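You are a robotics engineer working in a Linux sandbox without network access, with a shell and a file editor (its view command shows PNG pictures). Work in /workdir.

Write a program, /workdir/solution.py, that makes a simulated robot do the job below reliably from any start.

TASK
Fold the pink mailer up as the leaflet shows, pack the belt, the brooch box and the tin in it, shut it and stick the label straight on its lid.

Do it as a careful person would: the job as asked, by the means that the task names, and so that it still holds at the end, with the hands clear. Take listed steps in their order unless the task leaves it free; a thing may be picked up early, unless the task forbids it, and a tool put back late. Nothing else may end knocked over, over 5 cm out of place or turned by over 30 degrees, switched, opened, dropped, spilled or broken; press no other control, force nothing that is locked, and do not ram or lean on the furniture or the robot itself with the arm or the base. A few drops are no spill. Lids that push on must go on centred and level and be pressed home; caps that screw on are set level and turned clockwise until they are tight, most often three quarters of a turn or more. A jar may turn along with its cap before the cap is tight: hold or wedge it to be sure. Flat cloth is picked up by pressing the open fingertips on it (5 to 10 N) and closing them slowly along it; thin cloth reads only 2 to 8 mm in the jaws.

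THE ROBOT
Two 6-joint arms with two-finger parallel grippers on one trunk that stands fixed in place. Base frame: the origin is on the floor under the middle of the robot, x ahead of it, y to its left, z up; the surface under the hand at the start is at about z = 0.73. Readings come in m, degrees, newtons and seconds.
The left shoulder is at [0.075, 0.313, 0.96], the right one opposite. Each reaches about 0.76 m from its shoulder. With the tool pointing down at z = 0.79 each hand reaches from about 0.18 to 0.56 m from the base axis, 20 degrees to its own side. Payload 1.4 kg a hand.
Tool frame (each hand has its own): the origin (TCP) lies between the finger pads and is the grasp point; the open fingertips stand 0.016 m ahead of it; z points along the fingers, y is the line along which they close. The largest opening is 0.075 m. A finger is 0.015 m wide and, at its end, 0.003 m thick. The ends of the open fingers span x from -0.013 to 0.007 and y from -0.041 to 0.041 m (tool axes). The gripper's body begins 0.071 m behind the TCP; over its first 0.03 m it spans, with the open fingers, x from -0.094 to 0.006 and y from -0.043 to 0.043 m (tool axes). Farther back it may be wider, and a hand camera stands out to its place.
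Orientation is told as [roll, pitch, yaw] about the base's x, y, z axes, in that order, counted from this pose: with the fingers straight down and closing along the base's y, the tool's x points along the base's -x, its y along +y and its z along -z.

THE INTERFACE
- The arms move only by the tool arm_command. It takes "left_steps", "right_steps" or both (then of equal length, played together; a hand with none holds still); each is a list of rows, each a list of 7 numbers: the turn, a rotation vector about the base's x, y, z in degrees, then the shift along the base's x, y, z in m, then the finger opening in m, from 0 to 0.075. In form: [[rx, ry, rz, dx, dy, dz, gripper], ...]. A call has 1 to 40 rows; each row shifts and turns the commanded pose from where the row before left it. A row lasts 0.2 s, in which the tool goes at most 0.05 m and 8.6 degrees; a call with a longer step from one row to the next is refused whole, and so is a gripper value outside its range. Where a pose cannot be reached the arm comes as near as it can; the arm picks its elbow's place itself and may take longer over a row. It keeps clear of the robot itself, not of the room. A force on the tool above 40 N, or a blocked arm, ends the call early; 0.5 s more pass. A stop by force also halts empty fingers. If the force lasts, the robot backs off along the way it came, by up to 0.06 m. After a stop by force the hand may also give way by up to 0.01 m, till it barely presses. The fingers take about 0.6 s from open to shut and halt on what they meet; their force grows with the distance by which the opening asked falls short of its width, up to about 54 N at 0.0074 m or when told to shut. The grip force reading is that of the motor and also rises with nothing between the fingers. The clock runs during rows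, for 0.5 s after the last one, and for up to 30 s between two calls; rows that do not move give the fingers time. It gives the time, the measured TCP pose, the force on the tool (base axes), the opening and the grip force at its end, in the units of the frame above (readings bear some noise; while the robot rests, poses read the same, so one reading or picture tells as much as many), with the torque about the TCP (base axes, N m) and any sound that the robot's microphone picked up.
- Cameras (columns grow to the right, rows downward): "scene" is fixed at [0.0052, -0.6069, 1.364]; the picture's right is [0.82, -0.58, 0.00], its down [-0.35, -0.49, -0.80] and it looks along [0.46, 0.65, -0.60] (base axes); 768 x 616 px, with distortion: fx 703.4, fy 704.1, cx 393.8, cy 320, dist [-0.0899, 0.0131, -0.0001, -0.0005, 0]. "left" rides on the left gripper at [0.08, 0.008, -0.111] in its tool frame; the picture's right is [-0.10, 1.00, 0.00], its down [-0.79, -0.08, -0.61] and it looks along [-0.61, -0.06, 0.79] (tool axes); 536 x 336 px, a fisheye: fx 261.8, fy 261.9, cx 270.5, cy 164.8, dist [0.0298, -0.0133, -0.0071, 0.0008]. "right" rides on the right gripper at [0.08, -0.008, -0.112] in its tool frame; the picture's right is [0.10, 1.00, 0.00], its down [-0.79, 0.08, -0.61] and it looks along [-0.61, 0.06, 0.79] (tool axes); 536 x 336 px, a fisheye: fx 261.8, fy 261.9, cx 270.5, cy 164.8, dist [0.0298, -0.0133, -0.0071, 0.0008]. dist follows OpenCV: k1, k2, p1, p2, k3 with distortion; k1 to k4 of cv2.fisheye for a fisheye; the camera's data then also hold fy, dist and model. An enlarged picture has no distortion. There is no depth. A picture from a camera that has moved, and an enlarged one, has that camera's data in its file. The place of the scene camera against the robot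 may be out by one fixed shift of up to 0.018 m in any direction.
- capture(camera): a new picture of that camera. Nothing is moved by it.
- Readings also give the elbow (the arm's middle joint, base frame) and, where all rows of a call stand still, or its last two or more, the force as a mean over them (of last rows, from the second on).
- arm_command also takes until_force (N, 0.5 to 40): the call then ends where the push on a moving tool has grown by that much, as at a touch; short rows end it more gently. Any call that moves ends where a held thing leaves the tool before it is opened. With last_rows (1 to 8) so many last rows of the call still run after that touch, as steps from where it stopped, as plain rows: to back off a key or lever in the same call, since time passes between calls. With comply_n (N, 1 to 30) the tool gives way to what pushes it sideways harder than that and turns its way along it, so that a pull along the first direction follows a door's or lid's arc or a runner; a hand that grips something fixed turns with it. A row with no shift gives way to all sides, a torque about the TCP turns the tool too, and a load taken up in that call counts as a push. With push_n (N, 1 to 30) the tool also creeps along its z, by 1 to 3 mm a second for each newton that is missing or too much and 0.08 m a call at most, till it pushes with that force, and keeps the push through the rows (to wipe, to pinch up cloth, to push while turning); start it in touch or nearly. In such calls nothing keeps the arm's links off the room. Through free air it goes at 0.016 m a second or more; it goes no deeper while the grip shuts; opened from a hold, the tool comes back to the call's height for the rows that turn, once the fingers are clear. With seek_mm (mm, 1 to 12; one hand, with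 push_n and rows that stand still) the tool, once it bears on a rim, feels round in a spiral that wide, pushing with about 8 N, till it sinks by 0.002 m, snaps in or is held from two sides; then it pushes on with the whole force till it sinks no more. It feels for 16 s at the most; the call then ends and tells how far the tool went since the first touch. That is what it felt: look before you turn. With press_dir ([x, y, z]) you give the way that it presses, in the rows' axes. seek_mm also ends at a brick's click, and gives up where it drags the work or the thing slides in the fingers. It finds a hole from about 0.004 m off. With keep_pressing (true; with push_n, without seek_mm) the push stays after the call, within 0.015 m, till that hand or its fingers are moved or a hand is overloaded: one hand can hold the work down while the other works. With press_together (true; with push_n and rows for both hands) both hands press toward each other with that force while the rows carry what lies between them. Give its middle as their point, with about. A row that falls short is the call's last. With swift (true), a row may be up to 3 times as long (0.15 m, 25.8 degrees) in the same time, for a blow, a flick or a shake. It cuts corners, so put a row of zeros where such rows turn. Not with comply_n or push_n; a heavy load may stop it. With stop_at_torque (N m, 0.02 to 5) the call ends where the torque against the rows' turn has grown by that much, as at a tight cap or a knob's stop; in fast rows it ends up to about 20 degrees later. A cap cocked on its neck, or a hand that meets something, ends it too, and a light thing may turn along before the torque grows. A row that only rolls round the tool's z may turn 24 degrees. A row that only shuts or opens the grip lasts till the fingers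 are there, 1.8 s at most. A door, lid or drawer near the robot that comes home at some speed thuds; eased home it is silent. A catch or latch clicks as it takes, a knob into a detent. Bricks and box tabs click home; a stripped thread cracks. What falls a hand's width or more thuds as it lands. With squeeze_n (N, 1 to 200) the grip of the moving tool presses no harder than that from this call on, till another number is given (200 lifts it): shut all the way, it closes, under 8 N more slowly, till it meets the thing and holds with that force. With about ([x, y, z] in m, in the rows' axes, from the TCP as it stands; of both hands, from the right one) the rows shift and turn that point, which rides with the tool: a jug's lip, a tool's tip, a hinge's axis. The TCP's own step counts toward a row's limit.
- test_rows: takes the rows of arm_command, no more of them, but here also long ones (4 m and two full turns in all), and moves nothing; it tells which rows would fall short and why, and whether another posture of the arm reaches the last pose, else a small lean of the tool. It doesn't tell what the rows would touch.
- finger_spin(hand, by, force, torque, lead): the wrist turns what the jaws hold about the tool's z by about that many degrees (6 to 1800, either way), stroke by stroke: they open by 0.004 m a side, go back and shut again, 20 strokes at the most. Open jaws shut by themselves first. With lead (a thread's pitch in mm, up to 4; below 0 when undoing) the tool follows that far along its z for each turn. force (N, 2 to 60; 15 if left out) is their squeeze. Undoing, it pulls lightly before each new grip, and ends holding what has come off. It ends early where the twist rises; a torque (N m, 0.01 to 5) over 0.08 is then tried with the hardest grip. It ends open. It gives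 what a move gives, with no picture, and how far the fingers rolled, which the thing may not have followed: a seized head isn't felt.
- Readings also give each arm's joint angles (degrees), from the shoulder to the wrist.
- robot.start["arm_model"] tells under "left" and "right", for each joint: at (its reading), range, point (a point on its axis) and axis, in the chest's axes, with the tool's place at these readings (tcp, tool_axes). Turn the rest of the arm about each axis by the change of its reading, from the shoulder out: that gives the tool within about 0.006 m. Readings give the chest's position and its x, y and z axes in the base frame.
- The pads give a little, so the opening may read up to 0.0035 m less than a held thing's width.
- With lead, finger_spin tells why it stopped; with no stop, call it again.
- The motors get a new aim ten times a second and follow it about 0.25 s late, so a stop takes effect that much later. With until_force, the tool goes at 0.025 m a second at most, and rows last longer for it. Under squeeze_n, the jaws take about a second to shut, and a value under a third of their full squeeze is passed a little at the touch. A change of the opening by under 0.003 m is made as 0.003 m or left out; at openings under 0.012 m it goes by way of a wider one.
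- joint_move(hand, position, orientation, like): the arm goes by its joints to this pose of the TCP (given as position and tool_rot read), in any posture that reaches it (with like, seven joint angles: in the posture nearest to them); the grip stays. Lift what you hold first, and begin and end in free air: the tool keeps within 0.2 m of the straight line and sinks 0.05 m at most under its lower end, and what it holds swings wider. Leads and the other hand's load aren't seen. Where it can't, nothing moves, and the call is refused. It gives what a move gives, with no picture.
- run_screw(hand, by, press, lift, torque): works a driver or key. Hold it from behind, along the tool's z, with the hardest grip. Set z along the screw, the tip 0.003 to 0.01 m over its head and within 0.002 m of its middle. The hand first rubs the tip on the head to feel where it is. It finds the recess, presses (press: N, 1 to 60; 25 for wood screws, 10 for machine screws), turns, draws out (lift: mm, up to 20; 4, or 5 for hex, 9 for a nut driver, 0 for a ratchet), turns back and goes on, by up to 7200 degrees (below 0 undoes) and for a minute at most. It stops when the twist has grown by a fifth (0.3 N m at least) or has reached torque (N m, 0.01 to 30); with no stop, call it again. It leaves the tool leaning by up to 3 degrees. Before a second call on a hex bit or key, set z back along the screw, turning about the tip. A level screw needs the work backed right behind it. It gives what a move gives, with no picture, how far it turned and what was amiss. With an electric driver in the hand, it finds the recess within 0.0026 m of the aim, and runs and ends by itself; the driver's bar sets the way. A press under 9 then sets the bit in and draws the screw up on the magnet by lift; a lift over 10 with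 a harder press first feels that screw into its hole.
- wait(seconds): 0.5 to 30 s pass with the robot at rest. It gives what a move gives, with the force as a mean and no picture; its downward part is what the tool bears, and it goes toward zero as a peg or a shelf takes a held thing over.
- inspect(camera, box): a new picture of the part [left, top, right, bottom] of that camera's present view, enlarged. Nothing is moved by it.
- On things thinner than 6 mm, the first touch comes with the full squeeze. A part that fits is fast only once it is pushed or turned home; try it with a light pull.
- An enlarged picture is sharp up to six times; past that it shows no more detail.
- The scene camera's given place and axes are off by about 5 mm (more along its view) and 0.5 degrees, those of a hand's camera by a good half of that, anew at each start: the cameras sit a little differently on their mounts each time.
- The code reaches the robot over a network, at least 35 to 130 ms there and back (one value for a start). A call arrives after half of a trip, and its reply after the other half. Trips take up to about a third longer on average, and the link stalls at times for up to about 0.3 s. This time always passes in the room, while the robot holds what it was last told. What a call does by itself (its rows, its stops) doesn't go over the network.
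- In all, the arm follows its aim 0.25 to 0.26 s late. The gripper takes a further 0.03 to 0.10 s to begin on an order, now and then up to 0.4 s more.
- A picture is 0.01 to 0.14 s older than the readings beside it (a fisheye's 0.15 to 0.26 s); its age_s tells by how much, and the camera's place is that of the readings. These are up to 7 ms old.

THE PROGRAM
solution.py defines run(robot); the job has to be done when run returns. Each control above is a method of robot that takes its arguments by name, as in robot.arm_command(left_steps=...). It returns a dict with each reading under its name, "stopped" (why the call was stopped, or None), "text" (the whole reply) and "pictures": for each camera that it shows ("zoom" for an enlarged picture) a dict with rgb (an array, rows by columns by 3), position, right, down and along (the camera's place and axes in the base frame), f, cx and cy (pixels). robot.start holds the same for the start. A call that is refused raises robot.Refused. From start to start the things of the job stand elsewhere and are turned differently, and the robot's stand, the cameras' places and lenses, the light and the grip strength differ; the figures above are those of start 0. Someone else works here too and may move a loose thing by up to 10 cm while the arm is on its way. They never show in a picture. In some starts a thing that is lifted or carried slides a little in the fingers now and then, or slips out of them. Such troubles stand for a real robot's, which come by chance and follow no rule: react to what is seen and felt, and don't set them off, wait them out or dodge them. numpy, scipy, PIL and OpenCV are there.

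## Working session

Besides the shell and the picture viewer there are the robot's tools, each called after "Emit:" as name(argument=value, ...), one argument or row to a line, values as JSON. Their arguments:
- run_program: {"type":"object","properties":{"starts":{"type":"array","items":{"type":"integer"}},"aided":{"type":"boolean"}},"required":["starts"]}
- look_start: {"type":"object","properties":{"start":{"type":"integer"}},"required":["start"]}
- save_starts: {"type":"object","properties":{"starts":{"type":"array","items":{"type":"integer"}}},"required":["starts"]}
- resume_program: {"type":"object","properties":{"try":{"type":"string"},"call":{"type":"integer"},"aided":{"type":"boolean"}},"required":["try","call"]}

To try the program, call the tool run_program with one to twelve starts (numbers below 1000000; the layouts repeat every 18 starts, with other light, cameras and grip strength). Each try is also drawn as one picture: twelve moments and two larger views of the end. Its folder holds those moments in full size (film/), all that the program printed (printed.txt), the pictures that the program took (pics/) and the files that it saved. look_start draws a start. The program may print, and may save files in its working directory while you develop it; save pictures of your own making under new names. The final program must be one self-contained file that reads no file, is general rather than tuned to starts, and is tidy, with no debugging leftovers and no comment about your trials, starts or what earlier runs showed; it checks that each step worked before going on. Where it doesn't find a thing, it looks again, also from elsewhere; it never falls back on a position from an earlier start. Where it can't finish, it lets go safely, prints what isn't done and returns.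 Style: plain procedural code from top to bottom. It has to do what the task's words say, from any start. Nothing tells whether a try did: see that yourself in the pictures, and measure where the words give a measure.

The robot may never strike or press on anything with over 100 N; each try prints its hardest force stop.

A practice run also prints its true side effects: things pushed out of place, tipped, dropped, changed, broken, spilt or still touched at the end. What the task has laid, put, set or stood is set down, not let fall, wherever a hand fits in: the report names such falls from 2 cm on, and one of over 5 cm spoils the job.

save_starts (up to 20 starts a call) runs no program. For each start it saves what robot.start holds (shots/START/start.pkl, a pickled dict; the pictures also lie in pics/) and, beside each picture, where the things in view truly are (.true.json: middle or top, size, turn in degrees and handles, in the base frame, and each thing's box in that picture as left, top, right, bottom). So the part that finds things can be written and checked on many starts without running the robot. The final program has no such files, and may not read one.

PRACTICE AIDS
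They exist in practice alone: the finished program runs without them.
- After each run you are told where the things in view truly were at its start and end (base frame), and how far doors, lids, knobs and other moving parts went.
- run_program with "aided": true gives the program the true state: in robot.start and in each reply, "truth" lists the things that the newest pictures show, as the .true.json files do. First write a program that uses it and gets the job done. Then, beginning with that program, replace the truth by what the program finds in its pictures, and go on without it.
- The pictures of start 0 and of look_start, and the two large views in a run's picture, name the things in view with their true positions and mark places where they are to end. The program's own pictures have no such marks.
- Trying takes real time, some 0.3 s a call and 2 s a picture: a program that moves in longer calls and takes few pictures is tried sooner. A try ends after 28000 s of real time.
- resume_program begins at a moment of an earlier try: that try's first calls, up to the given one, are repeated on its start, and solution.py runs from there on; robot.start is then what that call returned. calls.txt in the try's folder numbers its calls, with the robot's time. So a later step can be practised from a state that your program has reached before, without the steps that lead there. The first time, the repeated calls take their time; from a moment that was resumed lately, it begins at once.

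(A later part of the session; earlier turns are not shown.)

Emit:
run_program(
  starts=[0,1,3,4,5,7,8,12,14,16],
  aided=true,
)

```text
start 0: the program ran to its end; ended at 1166 s after 996 calls; force stops 0; side effects: order box right back ear is still touched; order box left inner is still touched; picture: runs/070_start0/film.png
truly, at the start (base frame, m): pink mailer middle [0.393, -0.079, 0.731], turned -114.0 degrees; belt middle [0.543, 0.235, 0.744], turned 26.0 degrees; pink mailer inside top [0.397, -0.081, 0.733], turned -114.0 degrees; brooch box middle [0.507, 0.307, 0.744], turned 30.0 degrees; tin middle [0.472, 0.378, 0.744], turned 26.0 degrees; label middle [0.451, -0.351, 0.805], turned -120.0 degrees; pink mailer right front ear middle [0.273, -0.144, 0.731], turned to -0.0 degrees (shut 90.0, open 0.0); pink mailer front wall middle [0.317, -0.045, 0.731], turned to 0.0 degrees (shut 90.0, open 0.0); pink mailer right outer wall middle [0.345, -0.188, 0.731], turned to -0.0 degrees (shut 90.0, open 0.0); pink mailer right wall top middle [0.331, -0.219, 0.731], turned to 0.0 degrees (shut 90.0, open 0.0); pink mailer right inner wall middle [0.318, -0.249, 0.731], turned to 0.0 degrees (shut 90.0, open 0.0); pink mailer right back ear middle [0.425, -0.212, 0.731], turned to 0.0 degrees (shut 90.0, open 0.0); pink mailer back wall middle [0.471, -0.114, 0.731], turned to -0.0 degrees (shut 90.0, open 0.0); pink mailer left front ear middle [0.362, 0.054, 0.731], turned to -0.0 degrees (shut 90.0, open 0.0); pink mailer left outer wall middle [0.442, 0.03, 0.731], turned to -0.0 degrees (shut 90.0, open 0.0); pink mailer left back ear middle [0.514, -0.014, 0.731], turned to 0.0 degrees (shut 90.0, open 0.0)
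truly, at the end (base frame, m): pink mailer middle [0.392, -0.021, 0.733], turned -90.0 degrees; belt middle [0.543, 0.235, 0.744], turned 26.0 degrees; pink mailer inside top [0.396, -0.021, 0.735], turned -90.0 degrees; label middle [0.451, -0.351, 0.805], turned -120.0 degrees; pink mailer right back ear middle [0.421, -0.105, 0.762], turned to 91.4 degrees (shut 90.0, open 0.0); pink mailer left inner wall middle [0.391, 0.087, 0.799], turned to 10.3 degrees (shut 90.0, open 0.0); pink mailer left lid wing middle [0.441, 0.08, 0.846], turned to -1.3 degrees (shut 90.0, open 0.0); pink mailer right front ear middle [0.358, -0.106, 0.766], turned to 90.5 degrees (shut 90.0, open 0.0); pink mailer right outer wall middle [0.392, -0.14, 0.735], turned to 0.6 degrees (shut 90.0, open 0.0); pink mailer left back ear middle [0.42, 0.063, 0.76], turned to 92.5 degrees (shut 90.0, open 0.0); pink mailer left wall top middle [0.391, 0.11, 0.775], turned to 82.4 degrees (shut 90.0, open 0.0); pink mailer left front ear middle [0.357, 0.065, 0.763], turned to 87.8 degrees (shut 90.0, open 0.0); pink mailer right wall top middle [0.393, -0.174, 0.736], turned to -0.3 degrees (shut 90.0, open 0.0); pink mailer left outer wall middle [0.391, 0.09, 0.752], turned to 42.7 degrees (shut 90.0, open 0.0); pink mailer right lid wing middle [0.442, -0.119, 0.848], turned to 0.1 degrees (shut 90.0, open 0.0); pink mailer back wall middle [0.444, -0.021, 0.764], turned to 92.5 degrees (shut 90.0, open 0.0)
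truly, parts that move: pink mailer right front ear turns from 90 (shut) to 0 (open) degrees: -0 at the start, -12.7 to 159.7 on the way, 90.5 at the end; pink mailer front wall turns from 90 (shut) to 0 (open) degrees: 0 at the start, 0 to 141 on the way, 81.8 at the end; pink mailer right outer wall turns from 90 (shut) to 0 (open) degrees: -0 at the start, -0.1 to 10.8 on the way, 0.6 at the end; pink mailer right wall top turns from 90 (shut) to 0 (open) degrees: 0 at the start, -0.9 to 0 on the way, -0.3 at the end; pink mailer right inner wall turns from 90 (shut) to 0 (open) degrees: 0 at the start, 0 to 1 on the way, 0.6 at the end; pink mailer right back ear turns from 90 (shut) to 0 (open) degrees: 0 at the start, -10 to 148.2 on the way, 91.4 at the end; pink mailer back wall turns from 90 (shut) to 0 (open) degrees: -0 at the start, -0 to 141 on the way, 92.5 at the end; pink mailer left front ear turns from 90 (shut) to 0 (open) degrees: -0 at the start, -12.7 to 156 on the way, 87.8 at the end
Trouble: the left side's tabs did not click
FAILED do_left_side Failed('the arms cannot make a move: right hand would fall short: row 7, 8, 9, 10 (row 7: the arm would meet the other arm; short by 0.005 m and 0.0 degrees; no clear posture reaches the last pose from here; it does with the tool turned by [7.0, 11.0, 7.0] degrees about the base axes)')

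start 1: the program ran to its end; ended at 1630 s after 1379 calls; force stops 2, the hardest at 40 N; side effects: none; picture: runs/070_start1/film.png
truly, at the start (base frame, m): pink mailer middle [0.47, -0.051, 0.731], turned -54.0 degrees; belt middle [0.566, 0.288, 0.744], turned 66.0 degrees; pink mailer inside top [0.473, -0.048, 0.733], turned -54.0 degrees; brooch box middle [0.492, 0.32, 0.744], turned 70.0 degrees; tin middle [0.419, 0.352, 0.744], turned 66.0 degrees; label middle [0.54, -0.382, 0.805], turned -89.0 degrees; order tray middle [0.492, 0.32, 0.736], turned 66.0 degrees; label feeder middle [0.585, -0.381, 0.767], turned -89.0 degrees; pink mailer right front ear middle [0.467, -0.187, 0.731], turned to -0.0 degrees (shut 90.0, open 0.0); pink mailer front wall middle [0.402, -0.1, 0.731], turned to 0.0 degrees (shut 90.0, open 0.0)
truly, at the end (base frame, m): pink mailer middle [0.336, -0.057, 0.731], turned -61.0 degrees; belt middle [0.566, 0.288, 0.744], turned 66.0 degrees; pink mailer inside top [0.339, -0.056, 0.733], turned -61.0 degrees; brooch box middle [0.492, 0.32, 0.744], turned 70.0 degrees; tin middle [0.419, 0.352, 0.744], turned 66.0 degrees; label middle [0.54, -0.382, 0.805], turned -89.0 degrees; pink mailer right front ear middle [0.34, -0.152, 0.767], turned to 90.9 degrees (shut 90.0, open 0.0); order tray middle [0.492, 0.32, 0.736], turned 66.0 degrees; pink mailer right inner wall middle [0.426, -0.22, 0.732], turned to 0.1 degrees (shut 90.0, open 0.0); pink mailer right wall top middle [0.41, -0.191, 0.732], turned to -0.2 degrees (shut 90.0, open 0.0); pink mailer left lid wing middle [0.36, 0.069, 0.842], turned to -10.6 degrees (shut 90.0, open 0.0); pink mailer right outer wall middle [0.394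, -0.162, 0.732], turned to 0.6 degrees (shut 90.0, open 0.0); pink mailer left inner wall middle [0.246, 0.105, 0.732], turned to -0.1 degrees (shut 90.0, open 0.0); pink mailer front wall middle [0.28, -0.089, 0.76], turned to 69.9 degrees (shut 90.0, open 0.0); pink mailer right lid wing middle [0.453, -0.107, 0.843], turned to -0.7 degrees (shut 90.0, open 0.0); pink mailer right back ear middle [0.41, -0.115, 0.765], turned to 87.8 degrees (shut 90.0, open 0.0)
truly, parts that move: pink mailer right front ear turns from 90 (shut) to 0 (open) degrees: -0 at the start, -0 to 162.7 on the way, 90.9 at the end; pink mailer front wall turns from 90 (shut) to 0 (open) degrees: 0 at the start, -0.4 to 126.6 on the way, 69.9 at the end; pink mailer left inner wall turns from 90 (shut) to 0 (open) degrees: 0 at the start, -0.1 to 0 on the way, -0.1 at the end; pink mailer left wall top turns from 90 (shut) to 0 (open) degrees: 0 at the start, -0.1 to 0.3 on the way, 0.1 at the end; pink mailer left outer wall turns from 90 (shut) to 0 (open) degrees: -0 at the start, -4 to 1.7 on the way, 0 at the end; pink mailer left back ear turns from 90 (shut) to 0 (open) degrees: 0 at the start, -4.5 to 158.9 on the way, 87.4 at the end; pink mailer right wall top turns from 90 (shut) to 0 (open) degrees: 0 at the start, -0.2 to 0 on the way, -0.2 at the end; pink mailer right outer wall turns from 90 (shut) to 0 (open) degrees: -0 at the start, -0 to 1 on the way, 0.6 at the end
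Trouble: an arm was stopped: stopped in row 12 (left hand): the force on the tool passed its limit at 40 N (the readings are from after the stop); the commanded pose is now the measured one
Trouble: the left back ear is not in
Trouble: the arms cannot make a move: left hand would fall short: row 24 (row 24: the arm would meet the robot's body; short by 0.007 m and 0.0 degrees; no clear posture reaches the last pose from here; it does with the tool turned by [8.0, 10.0, -8.0] degrees about the base axes)
Trouble: there is no room for the left hand to work
FAILED do_left_side Failed('it did not work in several tries')

start 3: the program ran to its end; ended at 533 s after 459 calls; force stops 0; side effects: none; picture: runs/070_start3/film.png
truly, at the start (base frame, m): pink mailer middle [0.342, -0.03, 0.731], turned -108.0 degrees; belt middle [0.349, 0.296, 0.744], turned -5.0 degrees; pink mailer inside top [0.346, -0.031, 0.733], turned -108.0 degrees; brooch box middle [0.355, 0.376, 0.744], turned -1.0 degrees; tin middle [0.362, 0.456, 0.744], turned -5.0 degrees; label middle [0.427, -0.259, 0.805], turned -116.0 degrees; pink mailer front wall middle [0.262, -0.004, 0.731], turned to 0.0 degrees (shut 90.0, open 0.0); pink mailer right front ear middle [0.229, -0.107, 0.731], turned to -0.0 degrees (shut 90.0, open 0.0); pink mailer right outer wall middle [0.305, -0.143, 0.731], turned to -0.0 degrees (shut 90.0, open 0.0); pink mailer right wall top middle [0.294, -0.175, 0.731], turned to 0.0 degrees (shut 90.0, open 0.0); pink mailer left front ear middle [0.298, 0.099, 0.731], turned to -0.0 degrees (shut 90.0, open 0.0); pink mailer back wall middle [0.423, -0.057, 0.731], turned to -0.0 degrees (shut 90.0, open 0.0); pink mailer right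 inner wall middle [0.284, -0.207, 0.731], turned to 0.0 degrees (shut 90.0, open 0.0); pink mailer right back ear middle [0.387, -0.159, 0.731], turned to 0.0 degrees (shut 90.0, open 0.0); order tray middle [0.355, 0.376, 0.736], turned -5.0 degrees; pink mailer left outer wall middle [0.38, 0.083, 0.731], turned to -0.0 degrees (shut 90.0, open 0.0)
truly, at the end (base frame, m): pink mailer middle [0.342, -0.03, 0.732], turned -108.0 degrees; belt middle [0.349, 0.296, 0.744], turned -5.0 degrees; pink mailer inside top [0.346, -0.031, 0.733], turned -108.0 degrees; brooch box middle [0.355, 0.376, 0.744], turned -1.0 degrees; tin middle [0.362, 0.456, 0.744], turned -5.0 degrees; label middle [0.427, -0.259, 0.805], turned -116.0 degrees; order tray middle [0.355, 0.376, 0.736], turned -5.0 degrees; pink mailer right inner wall middle [0.284, -0.207, 0.732], turned to -0.0 degrees (shut 90.0, open 0.0); label feeder middle [0.467, -0.278, 0.767], turned -116.0 degrees; pink mailer right wall top middle [0.294, -0.175, 0.732], turned to 0.0 degrees (shut 90.0, open 0.0); pink mailer right outer wall middle [0.305, -0.143, 0.732], turned to -0.0 degrees (shut 90.0, open 0.0); pink mailer left inner wall middle [0.401, 0.147, 0.732], turned to -0.0 degrees (shut 90.0, open 0.0); pink mailer right back ear middle [0.387, -0.159, 0.732], turned to 0.0 degrees (shut 90.0, open 0.0); pink mailer left front ear middle [0.298, 0.099, 0.732], turned to 0.0 degrees (shut 90.0, open 0.0); pink mailer right front ear middle [0.229, -0.107, 0.732], turned to 0.0 degrees (shut 90.0, open 0.0); pink mailer left wall top middle [0.391, 0.115, 0.732], turned to 0.0 degrees (shut 90.0, open 0.0)
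truly, parts that move: pink mailer front wall turns from 90 (shut) to 0 (open) degrees: 0 at the start, 0 to 0 on the way, 0 at the end; pink mailer right front ear turns from 90 (shut) to 0 (open) degrees: -0 at the start, -0 to -0 on the way, 0 at the end; pink mailer right outer wall turns from 90 (shut) to 0 (open) degrees: -0 at the start, -0 to -0 on the way, -0 at the end; pink mailer right wall top turns from 90 (shut) to 0 (open) degrees: 0 at the start, 0 to 0 on the way, 0 at the end; pink mailer left front ear turns from 90 (shut) to 0 (open) degrees: -0 at the start, -0 to -0 on the way, 0 at the end; pink mailer back wall turns from 90 (shut) to 0 (open) degrees: -0 at the start, -0 to -0 on the way, -0 at the end; pink mailer right inner wall turns from 90 (shut) to 0 (open) degrees: 0 at the start, 0 to 0 on the way, -0 at the end; pink mailer right back ear turns from 90 (shut) to 0 (open) degrees: 0 at the start, 0 to 0 on the way, 0 at the end
Trouble: the arms cannot make a move: left hand would fall short: row 3, 4 (row 3: the arm would meet the robot's body; short by 0.005 m and 1.0 degrees; no clear posture reaches the last pose from here; it does with the tool turned by [4.0, 14.0, -1.0] degrees about the base axes)
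Trouble: the arms cannot make a move: left hand would fall short: row 4 (row 4: the arm would meet the robot's body; short by 0.008 m and 1.0 degrees; no clear posture reaches the last pose from here; it does with the tool turned by [4.0, 14.0, -1.0] degrees about the base axes)
Trouble: the arms cannot make a move: left hand would fall short: row 2, 3, 4 (row 2: the arm would meet the robot's body; short by 0.005 m and 1.0 degrees; another posture of the arm reaches the last pose)
Trouble: the arms cannot make a move: left hand would fall short: row 2, 3, 4 (row 2: the arm would meet the robot's body; short by 0.004 m and 1.0 degrees; another posture of the arm reaches the last pose)
Trouble: the arms cannot make a move: left hand would fall short: row 2, 3, 4 (row 2: the arm would meet the robot's body; short by 0.003 m and 0.0 degrees; another posture of the arm reaches the last pose)
Trouble: the arms cannot make a move: left hand would fall short: row 2, 3, 4 (row 2: the arm would meet the robot's body; short by 0.003 m and 0.0 degrees; another posture of the arm reaches the last pose)
Trouble: the arms cannot make a move: left hand would fall short: row 2, 3, 4 (row 2: the arm would meet the robot's body; short by 0.005 m and 1.0 degrees; another posture of the arm reaches the last pose)
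FAILED do_front_wall Failed('it did not work in several tries')

start 4: the program ran to its end; ended at 1195 s after 958 calls; force stops 0; side effects: none; picture: runs/070_start4/film.png
truly, at the start (base frame, m): pink mailer middle [0.344, -0.044, 0.731], turned -98.0 degrees; belt middle [0.441, 0.3, 0.744], turned -43.0 degrees; pink mailer inside top [0.348, -0.044, 0.733], turned -98.0 degrees; brooch box middle [0.495, 0.359, 0.744], turned -39.0 degrees; tin middle [0.55, 0.417, 0.744], turned -43.0 degrees; label middle [0.395, -0.343, 0.805], turned -86.0 degrees; pink mailer front wall middle [0.261, -0.033, 0.731], turned to 0.0 degrees (shut 90.0, open 0.0); pink mailer right front ear middle [0.247, -0.14, 0.731], turned to -0.0 degrees (shut 90.0, open 0.0); pink mailer left inner wall middle [0.369, 0.141, 0.731], turned to 0.0 degrees (shut 90.0, open 0.0); pink mailer right outer wall middle [0.328, -0.162, 0.731], turned to -0.0 degrees (shut 90.0, open 0.0); pink mailer left front ear middle [0.277, 0.075, 0.731], turned to -0.0 degrees (shut 90.0, open 0.0); pink mailer left wall top middle [0.365, 0.108, 0.731], turned to 0.0 degrees (shut 90.0, open 0.0); pink mailer right wall top middle [0.324, -0.195, 0.731], turned to 0.0 degrees (shut 90.0, open 0.0); pink mailer left outer wall middle [0.36, 0.074, 0.731], turned to -0.0 degrees (shut 90.0, open 0.0); pink mailer back wall middle [0.428, -0.055, 0.731], turned to -0.0 degrees (shut 90.0, open 0.0); pink mailer right back ear middle [0.412, -0.163, 0.731], turned to 0.0 degrees (shut 90.0, open 0.0)
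truly, at the end (base frame, m): pink mailer middle [0.324, -0.033, 0.731], turned -59.0 degrees; belt middle [0.441, 0.3, 0.744], turned -43.0 degrees; pink mailer inside top [0.328, -0.03, 0.733], turned -59.0 degrees; brooch box middle [0.495, 0.359, 0.744], turned -39.0 degrees; tin middle [0.55, 0.417, 0.744], turned -43.0 degrees; label middle [0.395, -0.343, 0.805], turned -86.0 degrees; label feeder middle [0.44, -0.34, 0.767], turned -86.0 degrees; pink mailer left lid wing middle [0.336, 0.091, 0.844], turned to -1.4 degrees (shut 90.0, open 0.0); order tray middle [0.495, 0.359, 0.736], turned -43.0 degrees; pink mailer right front ear middle [0.337, -0.124, 0.764], turned to 90.2 degrees (shut 90.0, open 0.0); pink mailer right inner wall middle [0.42, -0.192, 0.732], turned to 0.2 degrees (shut 90.0, open 0.0); pink mailer left inner wall middle [0.228, 0.127, 0.732], turned to -0.0 degrees (shut 90.0, open 0.0); pink mailer right wall top middle [0.403, -0.164, 0.732], turned to -0.3 degrees (shut 90.0, open 0.0); pink mailer right outer wall middle [0.386, -0.135, 0.732], turned to 0.5 degrees (shut 90.0, open 0.0); pink mailer left wall top middle [0.246, 0.099, 0.732], turned to 0.1 degrees (shut 90.0, open 0.0); pink mailer right lid wing middle [0.438, -0.08, 0.844], turned to 0.0 degrees (shut 90.0, open 0.0)
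truly, parts that move: pink mailer front wall turns from 90 (shut) to 0 (open) degrees: 0 at the start, 0 to 140 on the way, 79.9 at the end; pink mailer right front ear turns from 90 (shut) to 0 (open) degrees: -0 at the start, -10.6 to 160.2 on the way, 90.2 at the end; pink mailer left inner wall turns from 90 (shut) to 0 (open) degrees: 0 at the start, 0 to 0 on the way, -0 at the end; pink mailer right outer wall turns from 90 (shut) to 0 (open) degrees: -0 at the start, -0.2 to 0.6 on the way, 0.5 at the end; pink mailer left front ear turns from 90 (shut) to 0 (open) degrees: -0 at the start, -10.6 to 156.9 on the way, 70.9 at the end; pink mailer left wall top turns from 90 (shut) to 0 (open) degrees: 0 at the start, 0 to 0.1 on the way, 0.1 at the end; pink mailer right wall top turns from 90 (shut) to 0 (open) degrees: 0 at the start, -0.4 to 0 on the way, -0.3 at the end; pink mailer left outer wall turns from 90 (shut) to 0 (open) degrees: -0 at the start, -0.1 to 1.3 on the way, 0 at the end
Trouble: the left back ear is not in
Trouble: the arms cannot make a move: left hand would fall short: row 20, 21 (row 20: the arm would meet the robot's body; short by 0.004 m and 0.0 degrees; no clear posture reaches the last pose from here; it does with the tool turned by [5.0, 12.0, -8.0] degrees about the base axes)
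Trouble: there is no room for the left hand to work
FAILED do_left_side Failed('it did not work in several tries')

start 5: the program ran to its end; ended at 1356 s after 1133 calls; force stops 0; side effects: none; picture: runs/070_start5/film.png
truly, at the start (base frame, m): pink mailer middle [0.41, -0.113, 0.731], turned -86.0 degrees; belt middle [0.373, 0.278, 0.744], turned -96.0 degrees; pink mailer inside top [0.414, -0.113, 0.733], turned -86.0 degrees; brooch box middle [0.452, 0.27, 0.744], turned -92.0 degrees; tin middle [0.532, 0.262, 0.744], turned -96.0 degrees; label middle [0.438, -0.447, 0.805], turned -64.0 degrees; pink mailer front wall middle [0.326, -0.119, 0.731], turned to 0.0 degrees (shut 90.0, open 0.0); pink mailer right front ear middle [0.335, -0.227, 0.731], turned to -0.0 degrees (shut 90.0, open 0.0); pink mailer right outer wall middle [0.418, -0.232, 0.731], turned to -0.0 degrees (shut 90.0, open 0.0); pink mailer right wall top middle [0.421, -0.266, 0.731], turned to 0.0 degrees (shut 90.0, open 0.0); pink mailer back wall middle [0.495, -0.107, 0.731], turned to -0.0 degrees (shut 90.0, open 0.0); pink mailer right back ear middle [0.5, -0.216, 0.731], turned to 0.0 degrees (shut 90.0, open 0.0); pink mailer left front ear middle [0.32, -0.011, 0.731], turned to -0.0 degrees (shut 90.0, open 0.0); pink mailer right inner wall middle [0.423, -0.299, 0.731], turned to 0.0 degrees (shut 90.0, open 0.0); pink mailer left outer wall middle [0.402, 0.005, 0.731], turned to -0.0 degrees (shut 90.0, open 0.0); pink mailer left wall top middle [0.4, 0.039, 0.731], turned to 0.0 degrees (shut 90.0, open 0.0)
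truly, at the end (base frame, m): pink mailer middle [0.32, -0.079, 0.731], turned -45.0 degrees; belt middle [0.373, 0.278, 0.744], turned -96.0 degrees; pink mailer inside top [0.323, -0.076, 0.733], turned -45.0 degrees; brooch box middle [0.452, 0.27, 0.744], turned -92.0 degrees; tin middle [0.532, 0.262, 0.744], turned -96.0 degrees; label middle [0.438, -0.447, 0.805], turned -64.0 degrees; label feeder middle [0.479, -0.427, 0.767], turned -64.0 degrees; pink mailer right front ear middle [0.356, -0.162, 0.763], turned to 90.3 degrees (shut 90.0, open 0.0); order tray middle [0.452, 0.27, 0.736], turned -96.0 degrees; pink mailer front wall middle [0.28, -0.119, 0.761], turned to 83.2 degrees (shut 90.0, open 0.0); pink mailer right wall top middle [0.428, -0.187, 0.732], turned to -0.2 degrees (shut 90.0, open 0.0); pink mailer right inner wall middle [0.452, -0.21, 0.732], turned to 0.2 degrees (shut 90.0, open 0.0); pink mailer right outer wall middle [0.404, -0.163, 0.732], turned to 0.5 degrees (shut 90.0, open 0.0); pink mailer left lid wing middle [0.315, 0.053, 0.839], turned to -29.0 degrees (shut 90.0, open 0.0); pink mailer right back ear middle [0.406, -0.114, 0.764], turned to 89.3 degrees (shut 90.0, open 0.0); pink mailer right lid wing middle [0.446, -0.093, 0.842], turned to 0.1 degrees (shut 90.0, open 0.0)
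truly, parts that move: pink mailer front wall turns from 90 (shut) to 0 (open) degrees: 0 at the start, 0 to 143.3 on the way, 83.2 at the end; pink mailer right front ear turns from 90 (shut) to 0 (open) degrees: -0 at the start, -18.8 to 161.1 on the way, 90.3 at the end; pink mailer right outer wall turns from 90 (shut) to 0 (open) degrees: -0 at the start, -0 to 1.2 on the way, 0.5 at the end; pink mailer right wall top turns from 90 (shut) to 0 (open) degrees: 0 at the start, -0.3 to 0 on the way, -0.2 at the end; pink mailer back wall turns from 90 (shut) to 0 (open) degrees: -0 at the start, -0 to 141.4 on the way, 80.1 at the end; pink mailer right back ear turns from 90 (shut) to 0 (open) degrees: 0 at the start, -10.8 to 162.9 on the way, 89.3 at the end; pink mailer left front ear turns from 90 (shut) to 0 (open) degrees: -0 at the start, -18.8 to 158.3 on the way, 88.9 at the end; pink mailer right inner wall turns from 90 (shut) to 0 (open) degrees: 0 at the start, 0 to 0.3 on the way, 0.2 at the end
Trouble: the left back ear is not in
Trouble: the arms cannot make a move: left hand would fall short: row 23, 24 (row 23: the arm would meet the robot's body; short by 0.004 m and 0.0 degrees; no clear posture reaches the last pose from here; it does with the tool turned by [9.0, 11.0, -5.0] degrees about the base axes)
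Trouble: the arms cannot make a move: left hand would fall short: row 31, 32, 33, 34 (row 31: the arm would meet the robot's body; short by 0.015 m and 0.0 degrees; no clear posture reaches the last pose from here; it does with the tool turned by [1.0, 13.0, -8.0] degrees about the base axes)
FAILED do_left_side Failed('it did not work in several tries')

start 7: the program ran to its end; ended at 1330 s after 1132 calls; force stops 0; side effects: none; picture: runs/070_start7/film.png
truly, at the start (base frame, m): pink mailer middle [0.461, -0.117, 0.731], turned -95.0 degrees; belt middle [0.618, 0.167, 0.744], turned -1.0 degrees; pink mailer inside top [0.465, -0.118, 0.733], turned -95.0 degrees; brooch box middle [0.619, 0.247, 0.744], turned 3.0 degrees; tin middle [0.62, 0.327, 0.744], turned -1.0 degrees; label middle [0.489, -0.442, 0.805], turned -93.0 degrees; pink mailer right front ear middle [0.369, -0.219, 0.731], turned to -0.0 degrees (shut 90.0, open 0.0); pink mailer front wall middle [0.377, -0.11, 0.731], turned to 0.0 degrees (shut 90.0, open 0.0); pink mailer right outer wall middle [0.451, -0.236, 0.731], turned to -0.0 degrees (shut 90.0, open 0.0); pink mailer right wall top middle [0.448, -0.27, 0.731], turned to 0.0 degrees (shut 90.0, open 0.0); pink mailer right inner wall middle [0.445, -0.303, 0.731], turned to 0.0 degrees (shut 90.0, open 0.0); pink mailer left front ear middle [0.388, -0.002, 0.731], turned to -0.0 degrees (shut 90.0, open 0.0); pink mailer right back ear middle [0.535, -0.233, 0.731], turned to 0.0 degrees (shut 90.0, open 0.0); pink mailer back wall middle [0.546, -0.125, 0.731], turned to -0.0 degrees (shut 90.0, open 0.0); pink mailer left outer wall middle [0.471, 0.001, 0.731], turned to -0.0 degrees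 (shut 90.0, open 0.0); pink mailer left wall top middle [0.474, 0.035, 0.731], turned to 0.0 degrees (shut 90.0, open 0.0)
truly, at the end (base frame, m): pink mailer middle [0.349, -0.095, 0.731], turned -42.0 degrees; belt middle [0.618, 0.167, 0.744], turned -1.0 degrees; pink mailer inside top [0.351, -0.092, 0.733], turned -42.0 degrees; brooch box middle [0.619, 0.247, 0.744], turned 3.0 degrees; tin middle [0.62, 0.327, 0.744], turned -1.0 degrees; label middle [0.489, -0.442, 0.805], turned -93.0 degrees; pink mailer right front ear middle [0.388, -0.178, 0.764], turned to 90.8 degrees (shut 90.0, open 0.0); pink mailer front wall middle [0.309, -0.138, 0.761], turned to 81.8 degrees (shut 90.0, open 0.0); label feeder middle [0.534, -0.445, 0.767], turned -93.0 degrees; pink mailer right outer wall middle [0.437, -0.175, 0.732], turned to 0.3 degrees (shut 90.0, open 0.0); pink mailer right wall top middle [0.462, -0.198, 0.732], turned to 0.0 degrees (shut 90.0, open 0.0); pink mailer right inner wall middle [0.487, -0.22, 0.732], turned to -0.1 degrees (shut 90.0, open 0.0); pink mailer right back ear middle [0.437, -0.127, 0.764], turned to 85.5 degrees (shut 90.0, open 0.0); pink mailer right lid wing middle [0.471, -0.108, 0.844], turned to 0.0 degrees (shut 90.0, open 0.0); pink mailer left front ear middle [0.262, -0.064, 0.764], turned to 89.2 degrees (shut 90.0, open 0.0); pink mailer left lid wing middle [0.331, 0.031, 0.842], turned to -23.9 degrees (shut 90.0, open 0.0)
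truly, parts that move: pink mailer right front ear turns from 90 (shut) to 0 (open) degrees: -0 at the start, -12.8 to 162.5 on the way, 90.8 at the end; pink mailer front wall turns from 90 (shut) to 0 (open) degrees: 0 at the start, 0 to 141 on the way, 81.8 at the end; pink mailer right outer wall turns from 90 (shut) to 0 (open) degrees: -0 at the start, -0 to 2.3 on the way, 0.3 at the end; pink mailer right wall top turns from 90 (shut) to 0 (open) degrees: 0 at the start, 0 to 0.2 on the way, 0 at the end; pink mailer right inner wall turns from 90 (shut) to 0 (open) degrees: 0 at the start, -0.1 to 0 on the way, -0.1 at the end; pink mailer left front ear turns from 90 (shut) to 0 (open) degrees: -0 at the start, -12.8 to 159.2 on the way, 89.2 at the end; pink mailer right back ear turns from 90 (shut) to 0 (open) degrees: 0 at the start, -10.4 to 151.8 on the way, 85.5 at the end; pink mailer back wall turns from 90 (shut) to 0 (open) degrees: -0 at the start, -0 to 141.2 on the way, 80.8 at the end
Trouble: the left back ear is not in
Trouble: there is no room for the left hand to work
Trouble: there is no room for the left hand to work
FAILED do_left_side Failed('it did not work in several tries')

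start 8: the program ran to its end; ended at 1263 s after 1102 calls; force stops 1, the hardest at 40 N; side effects: none; picture: runs/070_start8/film.png
truly, at the start (base frame, m): pink mailer middle [0.501, -0.044, 0.731], turned -52.0 degrees; belt middle [0.577, 0.314, 0.744], turned 40.0 degrees; pink mailer inside top [0.504, -0.042, 0.733], turned -52.0 degrees; brooch box middle [0.525, 0.375, 0.744], turned 44.0 degrees; tin middle [0.473, 0.436, 0.744], turned 40.0 degrees; label middle [0.479, -0.348, 0.805], turned -80.0 degrees; label feeder middle [0.523, -0.34, 0.767], turned -80.0 degrees; order tray middle [0.525, 0.375, 0.736], turned 40.0 degrees; pink mailer right front ear middle [0.501, -0.181, 0.731], turned to -0.0 degrees (shut 90.0, open 0.0); pink mailer front wall middle [0.434, -0.096, 0.731], turned to 0.0 degrees (shut 90.0, open 0.0)
truly, at the end (base frame, m): pink mailer middle [0.38, -0.019, 0.731], turned -68.0 degrees; belt middle [0.577, 0.314, 0.744], turned 40.0 degrees; pink mailer inside top [0.384, -0.018, 0.733], turned -68.0 degrees; brooch box middle [0.525, 0.375, 0.744], turned 44.0 degrees; tin middle [0.473, 0.436, 0.744], turned 40.0 degrees; label middle [0.479, -0.348, 0.805], turned -80.0 degrees; pink mailer right lid wing middle [0.487, -0.083, 0.844], turned to 0.1 degrees (shut 90.0, open 0.0); pink mailer tuck flap middle [0.462, 0.014, 0.921], turned to 0.2 degrees (shut 90.0, open 0.0); pink mailer right back ear middle [0.445, -0.084, 0.764], turned to 91.7 degrees (shut 90.0, open 0.0); pink mailer right front ear middle [0.376, -0.113, 0.766], turned to 90.2 degrees (shut 90.0, open 0.0); pink mailer lid middle [0.448, 0.009, 0.843], turned to -0.9 degrees (shut 90.0, open 0.0); pink mailer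 right inner wall middle [0.451, -0.191, 0.732], turned to 0.1 degrees (shut 90.0, open 0.0); pink mailer right wall top middle [0.439, -0.161, 0.732], turned to -0.2 degrees (shut 90.0, open 0.0); pink mailer right outer wall middle [0.426, -0.129, 0.732], turned to 0.5 degrees (shut 90.0, open 0.0); label feeder middle [0.523, -0.34, 0.767], turned -80.0 degrees; pink mailer back wall middle [0.435, 0.003, 0.762], turned to 80.4 degrees (shut 90.0, open 0.0)
truly, parts that move: pink mailer right front ear turns from 90 (shut) to 0 (open) degrees: -0 at the start, -14 to 161 on the way, 90.2 at the end; pink mailer front wall turns from 90 (shut) to 0 (open) degrees: 0 at the start, 0 to 141.6 on the way, 72.8 at the end; pink mailer left inner wall turns from 90 (shut) to 0 (open) degrees: 0 at the start, -0.1 to 0.4 on the way, 0.4 at the end; pink mailer left wall top turns from 90 (shut) to 0 (open) degrees: 0 at the start, 0 to 0.7 on the way, 0.6 at the end; pink mailer left outer wall turns from 90 (shut) to 0 (open) degrees: -0 at the start, -2 to 2.8 on the way, 0.4 at the end; pink mailer left back ear turns from 90 (shut) to 0 (open) degrees: 0 at the start, -9 to 74.3 on the way, 26.8 at the end; pink mailer left front ear turns from 90 (shut) to 0 (open) degrees: -0 at the start, -14 to 162.6 on the way, 78.3 at the end; pink mailer right outer wall turns from 90 (shut) to 0 (open) degrees: -0 at the start, -0.1 to 1.8 on the way, 0.5 at the end
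Trouble: the arms cannot make a move: left hand would fall short: row 12, 13 (row 12: joint 4 at its end (1 is at the shoulder); short by 0.014 m and 8.0 degrees; another posture of the arm reaches the last pose)
Trouble: the left back ear is not in
FAILED do_left_side Failed('the arms cannot make a move: right hand would fall short: row 2 (row 2: joint 4 at its end (1 is at the shoulder); short by 0.014 m and 0.0 degrees; another posture of the arm reaches the last pose)')

start 12: the program ran to its end; ended at 1649 s after 1268 calls; force stops 2, the hardest at 40 N; side effects: none; picture: runs/070_start12/film.png
truly, at the start (base frame, m): pink mailer middle [0.312, -0.157, 0.731], turned -88.0 degrees; belt middle [0.277, 0.217, 0.744], turned -90.0 degrees; pink mailer inside top [0.316, -0.157, 0.733], turned -88.0 degrees; brooch box middle [0.357, 0.217, 0.744], turned -86.0 degrees; tin middle [0.437, 0.218, 0.744], turned -90.0 degrees; label middle [0.313, -0.47, 0.805], turned -100.0 degrees; pink mailer left inner wall middle [0.304, 0.029, 0.731], turned to 0.0 degrees (shut 90.0, open 0.0); pink mailer left wall top middle [0.305, -0.004, 0.731], turned to 0.0 degrees (shut 90.0, open 0.0); order tray middle [0.357, 0.217, 0.736], turned -90.0 degrees; pink mailer left outer wall middle [0.307, -0.038, 0.731], turned to -0.0 degrees (shut 90.0, open 0.0); pink mailer left back ear middle [0.39, -0.045, 0.731], turned to 0.0 degrees (shut 90.0, open 0.0); pink mailer right outer wall middle [0.317, -0.276, 0.731], turned to -0.0 degrees (shut 90.0, open 0.0); pink mailer right back ear middle [0.4, -0.262, 0.731], turned to 0.0 degrees (shut 90.0, open 0.0); pink mailer right wall top middle [0.318, -0.31, 0.731], turned to 0.0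 degrees (shut 90.0, open 0.0); pink mailer left front ear middle [0.224, -0.052, 0.731], turned to -0.0 degrees (shut 90.0, open 0.0); pink mailer back wall middle [0.396, -0.153, 0.731], turned to -0.0 degrees (shut 90.0, open 0.0)
truly, at the end (base frame, m): pink mailer middle [0.334, -0.086, 0.731], turned -63.0 degrees; belt middle [0.277, 0.217, 0.744], turned -90.0 degrees; pink mailer inside top [0.337, -0.084, 0.733], turned -63.0 degrees; brooch box middle [0.357, 0.217, 0.744], turned -86.0 degrees; tin middle [0.437, 0.218, 0.744], turned -90.0 degrees; label middle [0.313, -0.47, 0.805], turned -100.0 degrees; label feeder middle [0.357, -0.478, 0.767], turned -100.0 degrees; order tray middle [0.357, 0.217, 0.736], turned -90.0 degrees; pink mailer right front ear middle [0.334, -0.18, 0.767], turned to 91.6 degrees (shut 90.0, open 0.0); pink mailer right inner wall middle [0.417, -0.252, 0.732], turned to 0.2 degrees (shut 90.0, open 0.0); pink mailer right wall top middle [0.402, -0.222, 0.732], turned to -0.2 degrees (shut 90.0, open 0.0); pink mailer right outer wall middle [0.387, -0.192, 0.732], turned to 0.3 degrees (shut 90.0, open 0.0); pink mailer front wall middle [0.276, -0.115, 0.76], turned to 69.2 degrees (shut 90.0, open 0.0); pink mailer right lid wing middle [0.444, -0.142, 0.844], turned to -1.3 degrees (shut 90.0, open 0.0); pink mailer right back ear middle [0.403, -0.147, 0.764], turned to 87.5 degrees (shut 90.0, open 0.0); pink mailer left inner wall middle [0.25, 0.081, 0.732], turned to 0.1 degrees (shut 90.0, open 0.0)
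truly, parts that move: pink mailer left inner wall turns from 90 (shut) to 0 (open) degrees: 0 at the start, 0 to 0.2 on the way, 0.1 at the end; pink mailer left wall top turns from 90 (shut) to 0 (open) degrees: 0 at the start, -0.1 to 0.5 on the way, 0.5 at the end; pink mailer left outer wall turns from 90 (shut) to 0 (open) degrees: -0 at the start, -0 to 1.8 on the way, 0.3 at the end; pink mailer left back ear turns from 90 (shut) to 0 (open) degrees: 0 at the start, -8.7 to 145.1 on the way, 81.6 at the end; pink mailer right outer wall turns from 90 (shut) to 0 (open) degrees: -0 at the start, -0.1 to 0.7 on the way, 0.3 at the end; pink mailer right back ear turns from 90 (shut) to 0 (open) degrees: 0 at the start, -8.7 to 153.8 on the way, 87.5 at the end; pink mailer right wall top turns from 90 (shut) to 0 (open) degrees: 0 at the start, -0.4 to 0 on the way, -0.2 at the end; pink mailer left front ear turns from 90 (shut) to 0 (open) degrees: -0 at the start, -23.4 to 164.9 on the way, 53.3 at the end
Trouble: the left back ear is not in
Trouble: the arms cannot make a move: left hand would fall short: row 26 (row 26: the arm would meet the robot's body; short by 0.007 m and 0.0 degrees; no clear posture reaches the last pose from here; it does with the tool turned by [12.0, 3.0, -9.0] degrees about the base axes)
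Trouble: there is no room for the left hand to work
FAILED do_left_side Failed('it did not work in several tries')

start 14: the program ran to its end; ended at 643 s after 456 calls; force stops 0; side effects: none; picture: runs/070_start14/film.png
truly, at the start (base frame, m): pink mailer middle [0.433, -0.158, 0.731], turned -78.0 degrees; belt middle [0.397, 0.133, 0.744], turned 3.0 degrees; pink mailer inside top [0.437, -0.157, 0.733], turned -78.0 degrees; brooch box middle [0.393, 0.213, 0.744], turned 7.0 degrees; tin middle [0.389, 0.293, 0.744], turned 3.0 degrees; label middle [0.428, -0.461, 0.805], turned -113.0 degrees; order tray middle [0.393, 0.213, 0.736], turned 3.0 degrees; pink mailer left inner wall middle [0.394, 0.024, 0.731], turned to 0.0 degrees (shut 90.0, open 0.0); pink mailer left wall top middle [0.401, -0.009, 0.731], turned to 0.0 degrees (shut 90.0, open 0.0); pink mailer left outer wall middle [0.408, -0.042, 0.731], turned to -0.0 degrees (shut 90.0, open 0.0); pink mailer left front ear middle [0.329, -0.069, 0.731], turned to -0.0 degrees (shut 90.0, open 0.0); pink mailer front wall middle [0.351, -0.176, 0.731], turned to 0.0 degrees (shut 90.0, open 0.0); pink mailer left back ear middle [0.492, -0.035, 0.731], turned to 0.0 degrees (shut 90.0, open 0.0); pink mailer right front ear middle [0.375, -0.282, 0.731], turned to -0.0 degrees (shut 90.0, open 0.0); pink mailer right outer wall middle [0.458, -0.275, 0.731], turned to -0.0 degrees (shut 90.0, open 0.0); pink mailer back wall middle [0.516, -0.141, 0.731], turned to -0.0 degrees (shut 90.0, open 0.0)
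truly, at the end (base frame, m): pink mailer middle [0.435, -0.178, 0.731], turned -77.0 degrees; belt middle [0.397, 0.133, 0.744], turned 3.0 degrees; pink mailer inside top [0.439, -0.178, 0.733], turned -77.0 degrees; brooch box middle [0.393, 0.213, 0.744], turned 7.0 degrees; tin middle [0.389, 0.293, 0.744], turned 3.0 degrees; label middle [0.428, -0.461, 0.805], turned -113.0 degrees; pink mailer right front ear middle [0.379, -0.303, 0.735], turned to 0.0 degrees (shut 90.0, open 0.0); pink mailer front wall middle [0.353, -0.198, 0.735], turned to 7.4 degrees (shut 90.0, open 0.0); label feeder middle [0.469, -0.479, 0.767], turned -113.0 degrees; pink mailer right wall top middle [0.47, -0.327, 0.732], turned to 0.0 degrees (shut 90.0, open 0.0); pink mailer right inner wall middle [0.478, -0.36, 0.732], turned to -0.0 degrees (shut 90.0, open 0.0); pink mailer right outer wall middle [0.462, -0.294, 0.732], turned to 0.0 degrees (shut 90.0, open 0.0); order tray middle [0.393, 0.213, 0.736], turned 3.0 degrees; pink mailer left front ear middle [0.33, -0.092, 0.735], turned to -0.0 degrees (shut 90.0, open 0.0); pink mailer right back ear middle [0.541, -0.265, 0.732], turned to 0.1 degrees (shut 90.0, open 0.0); pink mailer back wall middle [0.518, -0.159, 0.732], turned to 0.0 degrees (shut 90.0, open 0.0)
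truly, parts that move: pink mailer left inner wall turns from 90 (shut) to 0 (open) degrees: 0 at the start, 0 to 0 on the way, -0 at the end; pink mailer left wall top turns from 90 (shut) to 0 (open) degrees: 0 at the start, 0 to 0 on the way, 0 at the end; pink mailer left outer wall turns from 90 (shut) to 0 (open) degrees: -0 at the start, -0 to -0 on the way, 0 at the end; pink mailer left front ear turns from 90 (shut) to 0 (open) degrees: -0 at the start, -0 to -0 on the way, -0 at the end; pink mailer front wall turns from 90 (shut) to 0 (open) degrees: 0 at the start, 0 to 7.4 on the way, 7.4 at the end; pink mailer left back ear turns from 90 (shut) to 0 (open) degrees: 0 at the start, 0 to 0 on the way, 0 at the end; pink mailer right front ear turns from 90 (shut) to 0 (open) degrees: -0 at the start, -0 to -0 on the way, 0 at the end; pink mailer right outer wall turns from 90 (shut) to 0 (open) degrees: -0 at the start, -0 to 0.3 on the way, 0 at the end
Trouble: an arm was stopped: stopped in row 14 (left hand): the arm was blocked (hand on something outside); the commanded pose is now the measured one
Trouble: an arm was stopped: stopped in row 14 (left hand): the arm was blocked (hand on something outside); the commanded pose is now the measured one
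Trouble: an arm was stopped: stopped in row 14 (left hand): the arm was blocked (hand on something outside); the commanded pose is now the measured one
Trouble: an arm was stopped: stopped in row 14 (left hand): the arm was blocked (hand on something outside); the commanded pose is now the measured one
Trouble: an arm was stopped: stopped in row 14 (left hand): the arm was blocked (hand on something outside); the commanded pose is now the measured one
Trouble: an arm was stopped: stopped in row 14 (left hand): the arm was blocked (hand on something outside); the commanded pose is now the measured one
FAILED do_front_wall Failed('it did not work in several tries')

start 16: the program ran to its end; ended at 1282 s after 1095 calls; force stops 3, the hardest at 46 N; side effects: none; picture: runs/070_start16/film.png
truly, at the start (base frame, m): pink mailer middle [0.414, -0.095, 0.731], turned -99.0 degrees; belt middle [0.361, 0.319, 0.744], turned -96.0 degrees; pink mailer inside top [0.418, -0.096, 0.733], turned -99.0 degrees; brooch box middle [0.44, 0.311, 0.744], turned -92.0 degrees; tin middle [0.52, 0.304, 0.744], turned -96.0 degrees; label middle [0.493, -0.339, 0.805], turned -94.0 degrees; pink mailer right inner wall middle [0.384, -0.279, 0.731], turned to 0.0 degrees (shut 90.0, open 0.0); order tray middle [0.44, 0.311, 0.736], turned -96.0 degrees; pink mailer right wall top middle [0.389, -0.246, 0.731], turned to 0.0 degrees (shut 90.0, open 0.0); label feeder middle [0.538, -0.342, 0.767], turned -94.0 degrees; pink mailer right front ear middle [0.314, -0.189, 0.731], turned to -0.0 degrees (shut 90.0, open 0.0); pink mailer right outer wall middle [0.395, -0.213, 0.731], turned to -0.0 degrees (shut 90.0, open 0.0); pink mailer right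 back ear middle [0.478, -0.216, 0.731], turned to 0.0 degrees (shut 90.0, open 0.0)
truly, at the end (base frame, m): pink mailer middle [0.314, -0.107, 0.731], turned -41.0 degrees; belt middle [0.361, 0.319, 0.744], turned -96.0 degrees; pink mailer inside top [0.316, -0.104, 0.733], turned -41.0 degrees; brooch box middle [0.44, 0.311, 0.744], turned -92.0 degrees; tin middle [0.52, 0.304, 0.744], turned -96.0 degrees; label middle [0.493, -0.339, 0.805], turned -94.0 degrees; order tray middle [0.44, 0.311, 0.736], turned -96.0 degrees; pink mailer right front ear middle [0.356, -0.189, 0.764], turned to 88.5 degrees (shut 90.0, open 0.0); pink mailer front wall middle [0.276, -0.151, 0.761], turned to 81.6 degrees (shut 90.0, open 0.0); pink mailer right outer wall middle [0.404, -0.184, 0.732], turned to 0.7 degrees (shut 90.0, open 0.0); pink mailer right wall top middle [0.429, -0.206, 0.732], turned to -0.3 degrees (shut 90.0, open 0.0); pink mailer right inner wall middle [0.455, -0.228, 0.733], turned to 0.2 degrees (shut 90.0, open 0.0); pink mailer right back ear middle [0.401, -0.135, 0.764], turned to 90.0 degrees (shut 90.0, open 0.0); pink mailer right lid wing middle [0.438, -0.114, 0.843], turned to -0.3 degrees (shut 90.0, open 0.0); label feeder middle [0.538, -0.342, 0.767], turned -94.0 degrees; pink mailer left front ear middle [0.226, -0.076, 0.764], turned to 86.6 degrees (shut 90.0, open 0.0)
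truly, parts that move: pink mailer right inner wall turns from 90 (shut) to 0 (open) degrees: 0 at the start, 0 to 0.5 on the way, 0.2 at the end; pink mailer right wall top turns from 90 (shut) to 0 (open) degrees: 0 at the start, -0.5 to 0 on the way, -0.3 at the end; pink mailer right front ear turns from 90 (shut) to 0 (open) degrees: -0 at the start, -10.1 to 156.4 on the way, 88.5 at the end; pink mailer right outer wall turns from 90 (shut) to 0 (open) degrees: -0 at the start, -0 to 1.1 on the way, 0.7 at the end; pink mailer right back ear turns from 90 (shut) to 0 (open) degrees: 0 at the start, -7.2 to 159.6 on the way, 90 at the end; pink mailer left inner wall turns from 90 (shut) to 0 (open) degrees: 0 at the start, 0 to 0.1 on the way, -0 at the end; pink mailer left front ear turns from 90 (shut) to 0 (open) degrees: -0 at the start, -10.1 to 152.5 on the way, 86.6 at the end; pink mailer left wall top turns from 90 (shut) to 0 (open) degrees: 0 at the start, 0 to 0.4 on the way, 0.2 at the end
Trouble: the left back ear is not in
Trouble: an arm was stopped: stopped in row 9 (left hand): the force on the tool passed its limit at 44 N (the readings are from after the stop); the commanded pose is now the measured one
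Trouble: the arms cannot make a move: left hand would fall short: row 3 (row 3: the arm would meet the robot's body; short by 0.003 m and 5.0 degrees; no clear posture reaches the last pose from here; it does with the tool turned by [7.0, 8.0, -11.0] degrees about the base axes)
FAILED do_left_side Failed('it did not work in several tries')
```

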